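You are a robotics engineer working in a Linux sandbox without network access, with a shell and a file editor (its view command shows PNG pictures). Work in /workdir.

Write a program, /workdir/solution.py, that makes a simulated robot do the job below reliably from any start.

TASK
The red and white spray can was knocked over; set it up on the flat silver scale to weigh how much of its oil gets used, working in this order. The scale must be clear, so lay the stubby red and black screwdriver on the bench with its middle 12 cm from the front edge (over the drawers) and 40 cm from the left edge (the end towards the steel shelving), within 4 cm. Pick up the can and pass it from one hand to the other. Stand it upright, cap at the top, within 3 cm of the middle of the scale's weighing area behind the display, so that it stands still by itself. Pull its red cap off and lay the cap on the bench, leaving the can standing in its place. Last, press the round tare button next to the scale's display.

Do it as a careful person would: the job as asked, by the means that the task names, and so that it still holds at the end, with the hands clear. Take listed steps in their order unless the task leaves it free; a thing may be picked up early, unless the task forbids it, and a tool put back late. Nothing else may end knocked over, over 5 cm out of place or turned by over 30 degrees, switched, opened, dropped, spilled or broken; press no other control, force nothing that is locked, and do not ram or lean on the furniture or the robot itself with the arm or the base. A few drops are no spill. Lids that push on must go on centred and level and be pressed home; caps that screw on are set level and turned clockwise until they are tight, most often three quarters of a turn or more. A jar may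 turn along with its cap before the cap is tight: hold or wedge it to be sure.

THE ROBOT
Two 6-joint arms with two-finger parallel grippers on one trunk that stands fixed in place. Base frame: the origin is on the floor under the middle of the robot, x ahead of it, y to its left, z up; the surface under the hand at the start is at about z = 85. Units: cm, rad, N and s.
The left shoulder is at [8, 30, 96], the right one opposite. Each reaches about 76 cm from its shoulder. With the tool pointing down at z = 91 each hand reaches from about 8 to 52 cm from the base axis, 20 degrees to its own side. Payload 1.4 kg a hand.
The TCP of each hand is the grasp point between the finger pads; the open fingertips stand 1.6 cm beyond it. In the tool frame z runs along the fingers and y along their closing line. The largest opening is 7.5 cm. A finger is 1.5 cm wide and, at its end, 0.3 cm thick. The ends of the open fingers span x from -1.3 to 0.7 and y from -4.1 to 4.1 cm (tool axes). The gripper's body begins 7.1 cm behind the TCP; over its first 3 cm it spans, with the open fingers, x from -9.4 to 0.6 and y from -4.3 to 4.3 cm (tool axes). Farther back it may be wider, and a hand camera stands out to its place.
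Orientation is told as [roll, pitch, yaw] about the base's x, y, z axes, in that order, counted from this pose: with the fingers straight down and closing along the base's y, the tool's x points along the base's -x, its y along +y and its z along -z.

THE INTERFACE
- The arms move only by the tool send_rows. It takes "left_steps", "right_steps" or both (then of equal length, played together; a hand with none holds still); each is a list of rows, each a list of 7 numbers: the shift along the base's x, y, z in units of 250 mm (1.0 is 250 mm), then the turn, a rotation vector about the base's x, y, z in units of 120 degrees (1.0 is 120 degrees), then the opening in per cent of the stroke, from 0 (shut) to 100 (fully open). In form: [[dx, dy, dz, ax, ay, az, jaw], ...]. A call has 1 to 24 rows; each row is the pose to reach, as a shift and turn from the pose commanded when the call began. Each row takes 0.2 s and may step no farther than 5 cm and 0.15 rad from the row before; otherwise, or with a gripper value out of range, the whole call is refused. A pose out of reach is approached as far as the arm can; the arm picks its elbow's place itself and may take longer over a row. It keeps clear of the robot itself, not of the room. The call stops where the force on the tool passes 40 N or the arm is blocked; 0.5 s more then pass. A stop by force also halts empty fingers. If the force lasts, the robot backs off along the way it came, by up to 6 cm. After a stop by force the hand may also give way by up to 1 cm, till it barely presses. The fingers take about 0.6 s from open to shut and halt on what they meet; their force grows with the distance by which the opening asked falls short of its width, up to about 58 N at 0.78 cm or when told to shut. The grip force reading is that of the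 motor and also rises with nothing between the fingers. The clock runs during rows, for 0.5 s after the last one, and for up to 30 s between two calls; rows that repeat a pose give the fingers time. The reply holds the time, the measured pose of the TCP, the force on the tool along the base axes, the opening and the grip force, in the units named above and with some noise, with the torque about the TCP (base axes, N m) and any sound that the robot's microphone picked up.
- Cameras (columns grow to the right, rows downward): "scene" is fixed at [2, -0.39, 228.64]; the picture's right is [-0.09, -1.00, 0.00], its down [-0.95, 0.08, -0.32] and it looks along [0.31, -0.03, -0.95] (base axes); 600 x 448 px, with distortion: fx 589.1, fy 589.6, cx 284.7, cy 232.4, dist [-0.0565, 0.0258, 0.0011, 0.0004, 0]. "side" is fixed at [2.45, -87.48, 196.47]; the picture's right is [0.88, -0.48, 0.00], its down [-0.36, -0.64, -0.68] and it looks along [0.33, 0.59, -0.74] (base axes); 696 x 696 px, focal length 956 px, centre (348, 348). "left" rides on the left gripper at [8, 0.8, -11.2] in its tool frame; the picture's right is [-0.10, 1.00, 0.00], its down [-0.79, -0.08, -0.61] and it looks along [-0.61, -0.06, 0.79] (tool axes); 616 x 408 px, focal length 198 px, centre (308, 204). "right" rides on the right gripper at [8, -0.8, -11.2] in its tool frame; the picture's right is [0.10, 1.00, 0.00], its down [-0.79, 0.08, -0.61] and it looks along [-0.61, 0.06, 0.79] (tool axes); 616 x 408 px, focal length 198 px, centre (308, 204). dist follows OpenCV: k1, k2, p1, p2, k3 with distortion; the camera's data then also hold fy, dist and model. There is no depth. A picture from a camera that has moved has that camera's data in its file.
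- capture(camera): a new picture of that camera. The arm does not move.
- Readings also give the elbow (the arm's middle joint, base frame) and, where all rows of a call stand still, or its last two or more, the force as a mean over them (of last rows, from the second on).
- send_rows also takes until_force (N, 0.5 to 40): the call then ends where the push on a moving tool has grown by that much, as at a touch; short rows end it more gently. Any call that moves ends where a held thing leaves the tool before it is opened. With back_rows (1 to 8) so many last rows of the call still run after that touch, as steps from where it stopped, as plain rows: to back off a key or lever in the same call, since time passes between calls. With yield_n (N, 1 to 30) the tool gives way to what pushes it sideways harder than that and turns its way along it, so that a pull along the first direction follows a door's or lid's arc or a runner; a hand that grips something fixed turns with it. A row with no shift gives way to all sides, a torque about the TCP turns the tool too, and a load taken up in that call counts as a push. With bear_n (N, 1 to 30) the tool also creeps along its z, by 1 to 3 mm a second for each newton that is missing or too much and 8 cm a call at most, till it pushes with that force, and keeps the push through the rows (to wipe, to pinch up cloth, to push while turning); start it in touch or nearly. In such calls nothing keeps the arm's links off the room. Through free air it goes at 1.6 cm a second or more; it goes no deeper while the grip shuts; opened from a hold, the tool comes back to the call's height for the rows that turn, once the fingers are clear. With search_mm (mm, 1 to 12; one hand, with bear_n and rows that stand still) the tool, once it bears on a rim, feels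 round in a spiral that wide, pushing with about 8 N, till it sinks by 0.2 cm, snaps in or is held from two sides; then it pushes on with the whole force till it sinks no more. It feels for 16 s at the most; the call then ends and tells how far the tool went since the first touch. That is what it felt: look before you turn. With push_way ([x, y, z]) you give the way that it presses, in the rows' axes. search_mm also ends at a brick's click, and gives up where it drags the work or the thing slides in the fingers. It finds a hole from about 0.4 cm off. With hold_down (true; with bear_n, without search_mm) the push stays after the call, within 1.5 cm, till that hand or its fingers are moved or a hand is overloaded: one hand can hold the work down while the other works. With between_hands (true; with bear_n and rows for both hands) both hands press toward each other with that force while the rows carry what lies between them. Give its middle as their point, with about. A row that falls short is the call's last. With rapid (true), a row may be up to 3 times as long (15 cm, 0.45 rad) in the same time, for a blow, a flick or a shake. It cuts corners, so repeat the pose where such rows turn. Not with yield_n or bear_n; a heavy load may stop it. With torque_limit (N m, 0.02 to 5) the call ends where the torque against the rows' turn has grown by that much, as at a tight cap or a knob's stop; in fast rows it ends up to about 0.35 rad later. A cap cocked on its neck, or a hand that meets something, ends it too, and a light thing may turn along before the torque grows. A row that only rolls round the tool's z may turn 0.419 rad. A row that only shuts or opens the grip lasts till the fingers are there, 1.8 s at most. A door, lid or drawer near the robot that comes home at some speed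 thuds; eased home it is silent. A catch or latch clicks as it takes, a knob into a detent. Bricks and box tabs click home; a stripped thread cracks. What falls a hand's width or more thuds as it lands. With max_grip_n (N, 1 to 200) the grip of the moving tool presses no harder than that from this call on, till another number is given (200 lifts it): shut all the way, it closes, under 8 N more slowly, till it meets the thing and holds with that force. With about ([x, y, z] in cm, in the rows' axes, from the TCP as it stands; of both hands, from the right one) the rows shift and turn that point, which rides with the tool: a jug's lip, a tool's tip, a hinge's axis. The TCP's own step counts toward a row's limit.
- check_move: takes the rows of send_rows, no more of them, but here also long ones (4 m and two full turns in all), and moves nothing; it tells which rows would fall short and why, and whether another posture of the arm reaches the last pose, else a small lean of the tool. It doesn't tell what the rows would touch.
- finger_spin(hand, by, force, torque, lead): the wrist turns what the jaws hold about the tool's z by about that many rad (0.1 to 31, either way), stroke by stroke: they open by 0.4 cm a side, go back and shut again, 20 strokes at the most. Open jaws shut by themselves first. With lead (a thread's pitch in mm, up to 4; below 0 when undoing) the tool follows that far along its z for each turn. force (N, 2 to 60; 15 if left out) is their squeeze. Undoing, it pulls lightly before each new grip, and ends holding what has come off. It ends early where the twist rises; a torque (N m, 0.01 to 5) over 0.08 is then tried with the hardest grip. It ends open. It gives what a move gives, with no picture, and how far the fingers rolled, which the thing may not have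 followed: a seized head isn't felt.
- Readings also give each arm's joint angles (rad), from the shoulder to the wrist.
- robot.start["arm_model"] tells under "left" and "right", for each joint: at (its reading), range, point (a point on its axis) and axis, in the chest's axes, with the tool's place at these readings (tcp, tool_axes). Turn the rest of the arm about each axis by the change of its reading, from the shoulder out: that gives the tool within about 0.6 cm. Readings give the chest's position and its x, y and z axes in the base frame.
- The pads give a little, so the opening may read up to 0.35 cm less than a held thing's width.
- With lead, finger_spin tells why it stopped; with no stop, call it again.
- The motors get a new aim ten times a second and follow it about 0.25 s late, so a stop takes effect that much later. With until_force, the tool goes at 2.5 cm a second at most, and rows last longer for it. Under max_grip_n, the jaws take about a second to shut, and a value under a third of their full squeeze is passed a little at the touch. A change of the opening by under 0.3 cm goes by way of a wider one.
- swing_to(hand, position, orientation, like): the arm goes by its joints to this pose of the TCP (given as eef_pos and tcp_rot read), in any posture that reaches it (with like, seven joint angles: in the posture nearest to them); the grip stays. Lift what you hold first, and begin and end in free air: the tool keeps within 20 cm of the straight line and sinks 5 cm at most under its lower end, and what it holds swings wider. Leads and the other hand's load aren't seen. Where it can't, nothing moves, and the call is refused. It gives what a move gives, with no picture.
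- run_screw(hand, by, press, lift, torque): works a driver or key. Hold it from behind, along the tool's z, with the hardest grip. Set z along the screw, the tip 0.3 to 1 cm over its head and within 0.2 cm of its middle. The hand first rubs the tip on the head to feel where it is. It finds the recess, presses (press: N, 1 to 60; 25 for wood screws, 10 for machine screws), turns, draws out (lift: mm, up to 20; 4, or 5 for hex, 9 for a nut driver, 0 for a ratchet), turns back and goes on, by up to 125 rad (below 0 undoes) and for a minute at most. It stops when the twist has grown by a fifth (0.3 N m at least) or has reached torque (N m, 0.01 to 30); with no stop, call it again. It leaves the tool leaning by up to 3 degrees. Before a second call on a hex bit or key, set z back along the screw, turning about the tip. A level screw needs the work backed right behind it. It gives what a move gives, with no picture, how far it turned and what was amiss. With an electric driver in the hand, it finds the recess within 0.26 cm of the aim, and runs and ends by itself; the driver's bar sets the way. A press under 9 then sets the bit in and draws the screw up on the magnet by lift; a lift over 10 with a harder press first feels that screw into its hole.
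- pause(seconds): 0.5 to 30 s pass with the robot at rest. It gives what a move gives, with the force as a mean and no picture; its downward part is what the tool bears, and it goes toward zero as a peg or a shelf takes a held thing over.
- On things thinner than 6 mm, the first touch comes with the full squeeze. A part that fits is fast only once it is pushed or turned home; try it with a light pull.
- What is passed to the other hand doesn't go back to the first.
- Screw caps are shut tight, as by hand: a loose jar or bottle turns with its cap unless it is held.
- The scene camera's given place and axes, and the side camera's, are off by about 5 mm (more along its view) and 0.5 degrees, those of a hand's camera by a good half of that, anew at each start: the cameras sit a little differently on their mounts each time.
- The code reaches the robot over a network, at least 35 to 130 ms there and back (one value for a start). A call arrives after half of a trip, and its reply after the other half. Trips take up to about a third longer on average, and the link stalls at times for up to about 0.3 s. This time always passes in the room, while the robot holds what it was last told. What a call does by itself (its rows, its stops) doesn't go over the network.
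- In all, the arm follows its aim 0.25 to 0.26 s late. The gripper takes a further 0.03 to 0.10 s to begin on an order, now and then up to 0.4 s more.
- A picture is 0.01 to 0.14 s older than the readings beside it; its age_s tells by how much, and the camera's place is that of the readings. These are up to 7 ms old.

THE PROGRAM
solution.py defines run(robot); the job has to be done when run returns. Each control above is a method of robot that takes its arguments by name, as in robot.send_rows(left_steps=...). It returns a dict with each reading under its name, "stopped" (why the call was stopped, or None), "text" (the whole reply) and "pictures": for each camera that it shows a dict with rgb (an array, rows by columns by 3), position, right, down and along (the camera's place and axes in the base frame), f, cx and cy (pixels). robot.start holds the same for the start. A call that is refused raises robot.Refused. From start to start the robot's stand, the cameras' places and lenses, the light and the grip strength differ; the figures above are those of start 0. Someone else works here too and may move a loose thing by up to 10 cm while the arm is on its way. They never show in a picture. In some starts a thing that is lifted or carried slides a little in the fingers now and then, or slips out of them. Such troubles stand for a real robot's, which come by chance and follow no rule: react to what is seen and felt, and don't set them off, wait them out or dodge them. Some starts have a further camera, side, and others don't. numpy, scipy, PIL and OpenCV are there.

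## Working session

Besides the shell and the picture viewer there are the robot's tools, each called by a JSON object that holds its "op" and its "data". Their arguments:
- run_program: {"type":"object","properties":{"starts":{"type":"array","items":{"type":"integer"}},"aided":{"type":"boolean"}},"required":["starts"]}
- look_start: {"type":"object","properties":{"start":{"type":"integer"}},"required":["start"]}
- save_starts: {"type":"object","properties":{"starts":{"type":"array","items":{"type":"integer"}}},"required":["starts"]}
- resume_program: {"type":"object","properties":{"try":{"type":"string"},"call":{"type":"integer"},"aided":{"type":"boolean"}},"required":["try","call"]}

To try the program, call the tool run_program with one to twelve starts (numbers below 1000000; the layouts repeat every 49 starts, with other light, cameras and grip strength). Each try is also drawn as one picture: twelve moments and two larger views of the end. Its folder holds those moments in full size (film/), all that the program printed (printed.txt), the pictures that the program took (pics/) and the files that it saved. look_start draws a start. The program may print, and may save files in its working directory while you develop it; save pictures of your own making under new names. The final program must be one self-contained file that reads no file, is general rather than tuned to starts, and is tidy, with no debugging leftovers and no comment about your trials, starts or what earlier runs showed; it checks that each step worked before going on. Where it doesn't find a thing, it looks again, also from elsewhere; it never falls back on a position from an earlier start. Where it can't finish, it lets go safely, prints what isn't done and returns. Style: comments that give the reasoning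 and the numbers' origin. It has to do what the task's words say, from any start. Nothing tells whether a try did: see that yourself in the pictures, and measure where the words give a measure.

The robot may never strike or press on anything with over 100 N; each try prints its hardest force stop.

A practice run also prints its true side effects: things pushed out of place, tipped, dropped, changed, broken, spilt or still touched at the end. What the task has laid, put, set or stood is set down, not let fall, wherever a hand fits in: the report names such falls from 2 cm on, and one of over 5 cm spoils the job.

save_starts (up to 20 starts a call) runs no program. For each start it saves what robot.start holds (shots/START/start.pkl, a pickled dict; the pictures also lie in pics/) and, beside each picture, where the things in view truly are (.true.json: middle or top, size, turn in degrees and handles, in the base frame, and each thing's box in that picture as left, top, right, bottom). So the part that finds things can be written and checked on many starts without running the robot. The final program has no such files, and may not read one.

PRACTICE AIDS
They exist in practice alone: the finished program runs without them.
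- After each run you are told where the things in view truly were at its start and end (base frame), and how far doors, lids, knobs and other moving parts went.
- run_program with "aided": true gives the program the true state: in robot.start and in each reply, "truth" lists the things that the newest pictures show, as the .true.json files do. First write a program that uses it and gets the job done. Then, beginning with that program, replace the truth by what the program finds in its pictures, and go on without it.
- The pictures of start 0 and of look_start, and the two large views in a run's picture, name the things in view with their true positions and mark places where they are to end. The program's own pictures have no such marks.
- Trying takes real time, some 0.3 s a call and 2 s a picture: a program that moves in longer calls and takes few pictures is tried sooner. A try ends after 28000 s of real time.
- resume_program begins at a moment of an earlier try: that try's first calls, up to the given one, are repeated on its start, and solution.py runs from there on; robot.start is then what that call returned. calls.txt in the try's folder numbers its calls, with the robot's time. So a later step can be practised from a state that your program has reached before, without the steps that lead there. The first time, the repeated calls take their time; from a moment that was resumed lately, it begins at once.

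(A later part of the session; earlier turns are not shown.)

```bash
cd /workdir; sed -n '331,$p' src/d_job.py; cat dev/wrap.py dev/tr.sh dev/build.sh
```

```text
            self.left_at[self.can] = can
            return lean(can) < 10 and apart(place(can), at(self.scale, PAN)) < 2
        return False

    def stand_can(self):
        arm = self.hand_with(self.can)
        if not arm:
            can = self.find(self.can)
            if self.can_in_place(can):
                return True
            if not self.giver:
                self.giver, self.taker = sorted(self.arms, key=lambda a: -a.side * place(can)[1])
            arm = self.pick_up(self.can, can, self.can_grips)
        try:
            if arm is self.giver and not self.passed:
                self.hand_over()
                arm = self.taker
            if arm is not self.taker or not self.passed:
                raise NoWay("the can is in the wrong hand")
            self.put_down(arm, *self.rests(arm, at(self.scale, PAN)[None], [0.0]))
        except NoWay:
            # Lay it where the hand whose turn it is can get the grip that it needs.
            grip = shift(z=10.5) @ aim(0, 0.1) if self.passed else shift(z=4.5) @ aim(0, -0.35)
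            rests, cost = self.free_rests(arm)
            cans = moved(lying(heading(axis(rests))), place(rests))
            self.put_down(arm, rests, cost + self.strain(
                self.taker if self.passed else self.giver, CAN, cans @ grip))
            return False
        can = self.left_at[self.can]
        return self.can_in_place(self.sight(arm, self.can, can, resting_spread(can, 0.3)))

    def pull_cap(self):
        holder, puller = self.taker, self.giver
        can = shift(*place(self.left_at[CAN]))
        heights = self.heights
        self.heights = heights.without(CAN, can)
        way, pitch = grid(-holder.side * degrees(20, 90, 2.5), degrees(10, 14, 2))
        holds = shift(z=7.6) @ aim(way, pitch) @ shift(z=-0.4)
        hold = holds[cheapest(self.strain(holder, CAN, can @ holds) + 3 * (abs(way) - 1.2) ** 2, "hold the can")]
        way, pitch = grid(-puller.side * degrees(20, 90, 2.5), degrees(10, 35, 2.5))
        pulls = shift(z=16.0) @ aim(way, pitch)
        cost = (self.strain(puller, CAN, can @ pulls) + self.strain(puller, CAN, can @ shift(z=4) @ pulls)
                + 2 * at_least(hands_gap(pulls, hold), 0.5) + 3 * (abs(way) - 1.1) ** 2 + 3 * (pitch - 0.6) ** 2)
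        pull = pulls[cheapest(cost, "grip the cap")]
        can = self.close_in(holder, CAN, can, hold, 0.6 * resting_spread(can, 0.3))
        self.heights = heights
        self.close_in(puller, CAN, can, pull, resting_spread(can, 0.3))
        for arm in self.arms:
            arm.load = None
            arm.relax()
        start = place(puller.pose())[2]
        for force in np.arange(4, 25, 1.5):
            holder.push(-(force + 1) * UP, place(holder.held))
            puller.push(force * UP, place(puller.held))
            if place(puller.pose())[2] > start + 2.5:
                break
        else:
            raise Trouble("the cap doesn't come off")
        puller.load, puller.held = CAP, puller.held @ shift(z=CAP_SEAT)
        self.can, self.left_at[OPEN_CAN] = OPEN_CAN, self.left_at.pop(CAN)
        holder.push(np.zeros(3), place(holder.held))
        holder.let_go()
        holder.withdraw(standoff(CAN, holder.pose()))
        self.park(holder)
        puller.check_load()
        return True

    def lay_cap(self):
        arm = self.hand_with(CAP) or self.pick_up(CAP, self.find(CAP), cap_grips)
        self.put_down(arm, *self.free_rests(arm))
        self.sight(arm, CAP, self.left_at[CAP], (1, 1, 0.5, 8, 8, 0))
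        return True

    def tare(self):
        arm = self.arms[0]
        way, pitch = grid(degrees(-80, 80, 5), degrees(45, 70, 5))
        tip = np.array([0.6, 0, 1.6])
        presses = moved(aim(way, pitch), TARE) @ shift(*-tip)
        press = presses[cheapest(self.strain(arm, SCALE, self.scale @ presses, 0) + (way + 0.7) ** 2 + (pitch - 1) ** 2, "press the button")]
        arm.set_jaws(0)
        arm.travel(standoff(SCALE, self.scale @ press), self.heights)
        press = self.sight(arm, SCALE, self.scale, (0.5, 0.5, 0.4, 0.3, 0.3, 0.7)) @ press
        arm.settle(moved(press, 1.5 * UP))
        arm.move(press)
        for force in (3, 6, 9):
            arm.push(-force * UP, tip)
            if "click" in arm.heard:
                break
        arm.move(moved(press, 2 * UP))
        arm.move(standoff(SCALE, press))
        arm.look()
        self.park(arm)
        return "click" in arm.heard

    def work(self, step):
        for _ in range(6):
            try:
                if step():
                    return
            except Trouble as trouble:
                print(f"Trying again: {trouble}.")
                self.recover()
        raise Trouble("it failed too often")


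def run(robot):
    job = Job(robot)
    for step in (job.get_bearings, job.clear_scale, job.stand_can, job.pull_cap, job.lay_cap,
                 job.clear_scale, job.stand_can, job.tare):
        job.work(step)


# ---- development wrapper (not part of the final program)
import pickle, traceback, time as _time
np.set_printoptions(precision=2, suppress=True, linewidth=220)
_run = run
def run(robot):
    out = open('trace.txt', 'w'); calls = []; fits = []; state = {'truth': None, 'depth': 0}
    def say(*a): print('%3d' % len(calls), ' ' * state['depth'], *a, file=out, flush=True)
    class Proxy:
        start = robot.start; Refused = robot.Refused
        def __getattr__(s, n):
            def f(**kw):
                r = getattr(robot, n)(**kw); calls.append((n, kw, {k: (v if k != 'pictures' else {c: dict(p) for c, p in v.items()}) for k, v in r.items()}))
                if r.get('truth') and n == 'capture': state['truth'] = r['truth']
                ex = [x for x in r.get('text', '').split('\n') if x and not x.startswith(('left_', 'right_', 'chest', 'clock', 'left joints', 'right joints'))]
                if ex and n != 'capture': say('TEXT', ex)
                return r
            return f
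    def desc(T): return '%s az%.0f p%.0f' % (place(T).round(1), np.degrees(heading(axis(T))), lean(T) - 90)
    def hook(cls, name, after=None, before=None):
        if not hasattr(cls, name): return
        f = getattr(cls, name)
        def g(s, *a, **k):
            if before: before(s, *a, **k)
            r = f(s, *a, **k)
            if after: after(s, r, *a, **k)
            return r
        setattr(cls, name, g)
    def err(n):
        def f(s, r, goal, *a, **k):
            E = np.linalg.inv(goal) @ s.pose()
            say(s.name[0], n, desc(goal), 'err', place(E), np.degrees(rotation_between(np.eye(4), E)).round(1), 'sp%.1f' % s.solve(goal)[1], 'w', s.reading('grip_width'))
        return f
    for n in ('settle', 'travel', 'set_down'): hook(Arm, n, err(n))
    hook(Arm, 'move', err('.move'))
    hook(Arm, 'push', lambda s, r, f, *a, **k: say(s.name[0], 'push', f, 'at', place(s.pose()), 'p%.1f' % (lean(s.pose()) - 90), 'F', s.reading('wrist_force'), 'w', s.reading('grip_width')))
    hook(Arm, 'relax', lambda s, r: say(s.name[0], 'relax', desc(s.pose())))
    hook(Arm, 'set_jaws', lambda s, r, o: say(s.name[0], 'jaws %.1f' % o, s.reading('grip_width'), s.reading('gripper_force'), desc(s.pose())))
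    hook(Arm, 'look', lambda s, r: say(s.name[0], '.look twist', np.degrees(s.twist), 'n', len(s.levels), 'off', s.offset, 'mount', np.median(s.mounts or [np.zeros(6)], axis=0)[:3]))
    hook(Arm, 'check_load', lambda s, r: say(s.name[0], 'tool in load', desc(np.linalg.inv(s.held))))
    def fit(s, r, view, guess, spread):
        if s is FINGERS or state.get('searching'): return
        note(s, r, view, guess)
    def note(s, r, view, guess=None):
        if r[0] is None: return say('FIT none')
        name = getattr(s, 'name', 'scale'); T = r[0]; tr = ''
        key = {'can': ('penetrating oil can', 8.1), 'cap': ('lid', 2.3), 'screwdriver': ('stubby screwdriver', 4.75)}.get(name)
        for t in state['truth'] or []:
            if key and t['name'] == key[0]: tr = 'true %s tilt %s est-true %s' % (t['centre'], t.get('tilt'), at(T, key[1] * UP) - t['centre'])
        say('FIT#%d' % len(fits), name, '%.2f' % r[1], desc(T), 'moved %s' % (at(T, s.middle) - at(guess, s.middle)) if guess is not None else 'search', tr)
        fits.append(([k for k, v in globals().items() if v is s][0], len(calls) - 1 - [c[0] for c in calls][::-1].index('capture'), view.pose.copy(), view.clear > 0, T, r[1], guess))
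    hook(Model, 'fit', fit)
    hook(Model, 'search', lambda s, r, view, *a, **k: (state.update(searching=0), note(s, r, view)), lambda *a, **k: state.update(searching=1))
    for n in 'get_bearings clear_scale hand_over stand_can pull_cap lay_cap tare recover'.split():
        hook(Job, n, None, (lambda n: lambda s, *a, **k: (say('=====', n), state.update(job=s)))(n))
    ti = Trouble.__init__
    Trouble.__init__ = lambda s, *a: (say('TROUBLE', *a), ti(s, *a))[1]
    t0 = _time.process_time()
    try: _run(Proxy())
    except Exception: say(traceback.format_exc()); print(traceback.format_exc()[-500:])
    say('cpu %.0f' % (_time.process_time() - t0))
    j = state.get('job'); say('goal', j.goal, 'offs', [a.offset for a in j.arms], 'twists', [np.degrees(a.twist) for a in j.arms])
    pickle.dump(dict(start={k: (v if k != 'pictures' else {c: dict(p) for c, p in v.items()}) for k, v in robot.start.items()}, calls=calls, fits=fits, top=j.heights.top if j and j.heights else None), open('log.pkl', 'wb'))
# usage: tr.sh run pattern [from to]
grep -E "$2" /workdir/runs/$1/trace.txt | awk -v a=${3:-0} -v b=${4:-999} '$1>=a && $1<=b' | sed -E 's/true \[[^]]*\] tilt/tilt/' | tr -s ' ' | cut -c1-${W:-130}
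cd /workdir; cat src/a_geom.py src/b_vision.py src/c_arm.py src/d_job.py > dev/clean.py
if [ "$1" = final ]; then cp dev/clean.py solution.py; else cat dev/clean.py dev/wrap.py > solution.py; fi
python -c "import solution"
```

View /workdir/start0/pics/000_side.png

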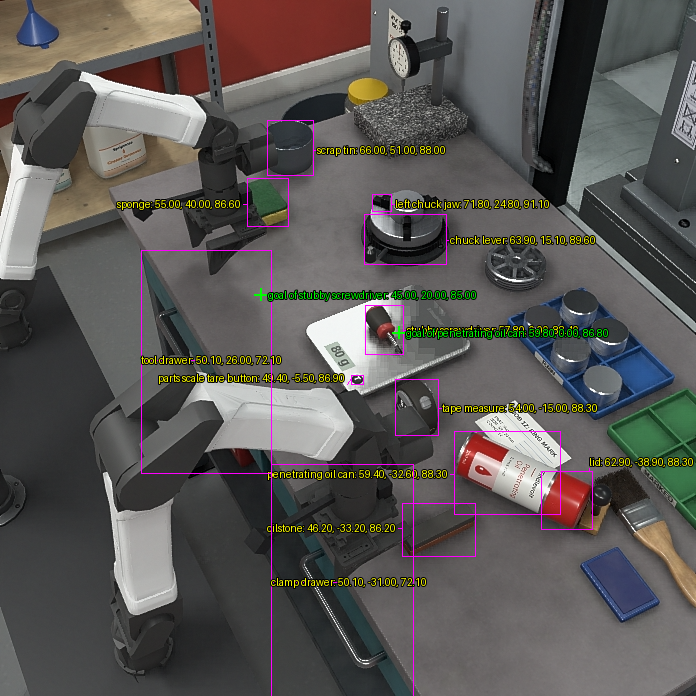

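```bash
cd /workdir; ls runs runs/011_start4 runs/010_start0 dev; cat dev/common.py dev/fits.py dev/moves.py dev/ed.py; cat shots/3/pics/000_scene.true.json | head -c 3000
```

```text
dev:
build.sh
calib.pkl
calib.py
calib2.py
clean.py
common.py
e1.py
e2.py
e3.py
e4.py
e5.py
e6.py
ed.py
exp_base.py
fits.py
grid.py
kin.py
moves.py
reach.py
rect.py
show.py
sysid.py
t1.py
t2.py
t3.py
t4.py
t5.py
t6.py
t7.py
tr.sh
wrap.py

runs:
003_start0
004_start0
005_start0
005_start4
005_start7
006_start0
007_start0
007_start11
008_start0
009_start0
010_start0
011_start1
011_start2
011_start3
011_start4

runs/010_start0:
calls.txt
film
film.png
log.pkl
pics
printed.txt
solution.py
trace.txt

runs/011_start4:
calls.txt
film
film.png
log.pkl
pics
printed.txt
solution.py
trace.txt
import pickle,json,sys,time,glob
np.set_printoptions(precision=2,suppress=True,linewidth=200)
def shot(s): return pickle.load(open(f'shots/{s}/start.pkl','rb'))
def off(s):
    T={t['name']:t for t in json.load(open(f'shots/{s}/pics/000_scene.true.json'))['things']}
    return np.array(T['parts scale pan']['top'])-[59.8,0,86.8]
def overlay(view,model,T,text='',size=300):
    if isinstance(model,Round):
        P=np.vstack([apply(T,model.surface(view,T[None],r,a)[0][0]) for r,a in((model.rings,np.array([-1,1])),(model.seams,model.ACROSS))])
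    else: P=apply(T,np.vstack([rectangle(np.zeros(3),SCALE_HALF,2,12)[0],rectangle(DISPLAY,DISPLAY_HALF,.3,6)[0],TARE+.9*circle(12)]))
    u=view.project(P); v=np.clip(u,0,view.rgb.shape[1::-1]); c=(v.min(0)+v.max(0))/2; k=size/(np.ptp(v,axis=0).max()*1.25+10)
    M=np.array([[k,0,size/2-k*c[0]],[0,k,size/2-k*c[1]]])
    im=cv2.warpAffine(np.uint8(255*(view.rgb/255)**.75),M,(size,size),flags=cv2.INTER_CUBIC)
    for p in np.clip(u*k+M[:,2],-999,999): cv2.circle(im,(int(p[0]*16),int(p[1]*16)),20,(0,255,0),-1,cv2.LINE_AA,4)
    cv2.putText(im,text,(3,14),0,.5,(255,255,0),1,cv2.LINE_AA); return im
def sheet(ims,n=6,name='v/a.png'):
    ims=list(ims)+[0*ims[0]]*(-len(ims)%n)
    cv2.imwrite(name,np.vstack([np.hstack(ims[i:i+n]) for i in range(0,len(ims),n)])[:,:,::-1])
exec(open('dev/clean.py').read()+open('dev/common.py').read())
def load(d): return pickle.load(open(glob.glob(f'runs/{d}*')[0]+'/log.pkl','rb'))
def fitview(L,i):
    n,c,pose,clear,T,sc,g=L['fits'][i]; v=View(list(L['calls'][c][2]['pictures'].values())[0]); v.pose=pose; v.clear=np.float32(clear); return globals()[n],v,T,sc,g
if __name__=='__main__':
    ims=[]
    for a in sys.argv[1:]:
        d,_,sel=a.partition(':'); L=load(d)
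        for i in (map(int,sel.split(',')) if sel else range(len(L['fits']))):
            m,v,T,sc,g=fitview(L,i); ims.append(overlay(v,m,T,'%s #%d %.2f'%(d,i,sc),240))
    sheet(ims,min(5,len(ims)))
import pickle,sys,glob,numpy as np
for d in sorted(glob.glob('runs/'+sys.argv[1]+'*')):
    L=pickle.load(open(d+'/log.pkl','rb')); last={}; out=[]
    for i,(n,kw,r) in enumerate(L['calls']):
        for t in (r.get('truth') or []) if n=='capture' else []:
            if 'centre' not in t or 'alumin' in t['name'] or t['name'] in ('lid','stubby screwdriver'): continue
            c=np.array(t['centre']); k=t['name']
            if k in last and np.linalg.norm(c-last[k][0])>.15 and ('can' not in k or abs(c[2]-last[k][0][2])<.4 and c[2]<96): out.append('%s %d-%d %s'%(k[-7:],last[k][1]+1,i+1,(c-last[k][0]).round(1)))
            last[k]=(c,i)
    print(d[5:],'; '.join(out))
def sub(f,*pairs):
    s=open('/workdir/'+f).read()
    for a,b in pairs:
        assert s.count(a)==1,(f,a,s.count(a)); s=s.replace(a,b)
    open('/workdir/'+f,'w').write(s)
def between(f,a,b,new):
    s=open('/workdir/'+f).read(); i=s.index(a); j=s.index(b,i) if b else len(s)
    open('/workdir/'+f,'w').write(s[:i]+new+s[j:])
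{"time_s": 0.0, "things": [{"name": "stubby screwdriver", "centre": [52.8, -5.0, 88.4], "size": [9.5, 3.6, 3.3], "yaw": -90.0, "tilt": 0, "foot_top_z": [86.8, 90.1], "handles": [[52.8, -2.4, 88.4]], "box": [343, 194, 360, 238]}, {"name": "loading bench", "top": [58.5, -7.5, 85.0], "size": [120.0, 58.0], "yaw": -90.0}, {"name": "penetrating oil can", "centre": [54.4, -37.6, 88.3], "size": [6.6, 6.6, 16.2], "yaw": -150.0, "tilt": 90, "foot_top_z": [83.6, 93.0], "box": [357, 356, 404, 395]}, {"name": "parts scale pan", "top": [54.8, -5.0, 86.8], "size": [14.6, 14.0], "yaw": -90.0}, {"name": "parts scale tare button", "centre": [44.4, -10.5, 86.9], "handles": [[44.4, -10.5, 87.1]], "moves": "slides", "axis": [0.0, 0.0, -1.0], "now": -0.0, "shut_open": [0.0, 0.2], "box": [313, 241, 321, 249]}, {"name": "oilstone", "centre": [41.2, -38.2, 86.2], "size": [10.0, 2.5, 2.5], "yaw": -1.0, "tilt": 0, "foot_top_z": [85.0, 87.5], "box": [292, 372, 340, 383]}, {"name": "sponge", "centre": [50.0, 35.0, 86.6], "corners": [[53.0, 30.5, 85.3], [53.0, 39.5, 85.3], [47.0, 39.5, 85.3], [47.0, 30.5, 87.9]], "top_z": 88.2, "box": [323, 43, 336, 71]}, {"name": "tape measure", "centre": [49.0, -20.0, 88.3], "size": [7.2, 3.2, 6.7], "yaw": -90.0, "tilt": 1, "foot_top_z": [85.0, 91.7], "box": [333, 269, 355, 303]}, {"name": "clamp drawer", "centre": [45.1, -36.0, 72.1], "handles": [[25.9, -36.0, 73.5]], "moves": "slides", "axis": [-1.0, 0.0, 0.0], "now": 0.0, "shut_open": [0.0, 38.0], "box": [243, 323, 255, 404]}, {"name": "tool drawer", "centre": [45.1, 21.0, 72.1], "handles": [[25.9, 21.0, 73.5]], "moves": "slides", "axis": [-1.0, 0.0, 0.0], "now": 0.0, "shut_open": [0.0, 38.0], "box": [223, 98, 235, 170]}, {"name": "job card", "centre": [60.5, -31.0, 85.1], "size": [12.7, 7.6, 0.2], "yaw": -86.0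, "tilt": 0, "foot_top_z": [85.0, 85.2], "box": [377, 300, 422, 363]}, {"name": "lid", "centre": [57.9, -43.9, 88.3], "size": [6.6, 6.6, 4.6], "yaw": -150.0, "tilt": 90, "foot_top_z": [83.6, 93.0], "box": [379, 377, 416, 413]}, {"name": "aluminium offcut", "centre": [61.0, 43.9, 85.8], "size": [2.2, 2.2, 0.8], "yaw": -90.0, "tilt": 0, "foot_top_z": [85.4, 86.2], "box": [358, 7, 367, 10]}, {"name": "aluminium offcut", "centre": [59.2, 47.0, 86.1], "size": [2.2, 2.2, 1.4], "yaw": -90.0, "tilt": 0, "foot_top_z": [85.4, 86.8], "box": [348, -6, 357, 5]}, {"name": "scrap tin", "centre": [61.0, 46.0, 88.0], "size": [9.6, 9.4, 6.0], "yaw": -90.0, "tilt": 0, "foot_top_z": [85.0, 91.0], "box": [342, -7, 385, 23]}, {"name": "inspection stamp", "centre": [61.0, -46.5, 88.5], "size": [5.2, 2.8, 7.0], "yaw": -148.0, "tilt": 0, "foot_top_z": [85.0, 92.0], "box": [401, 391, 425, 416]}]}
```

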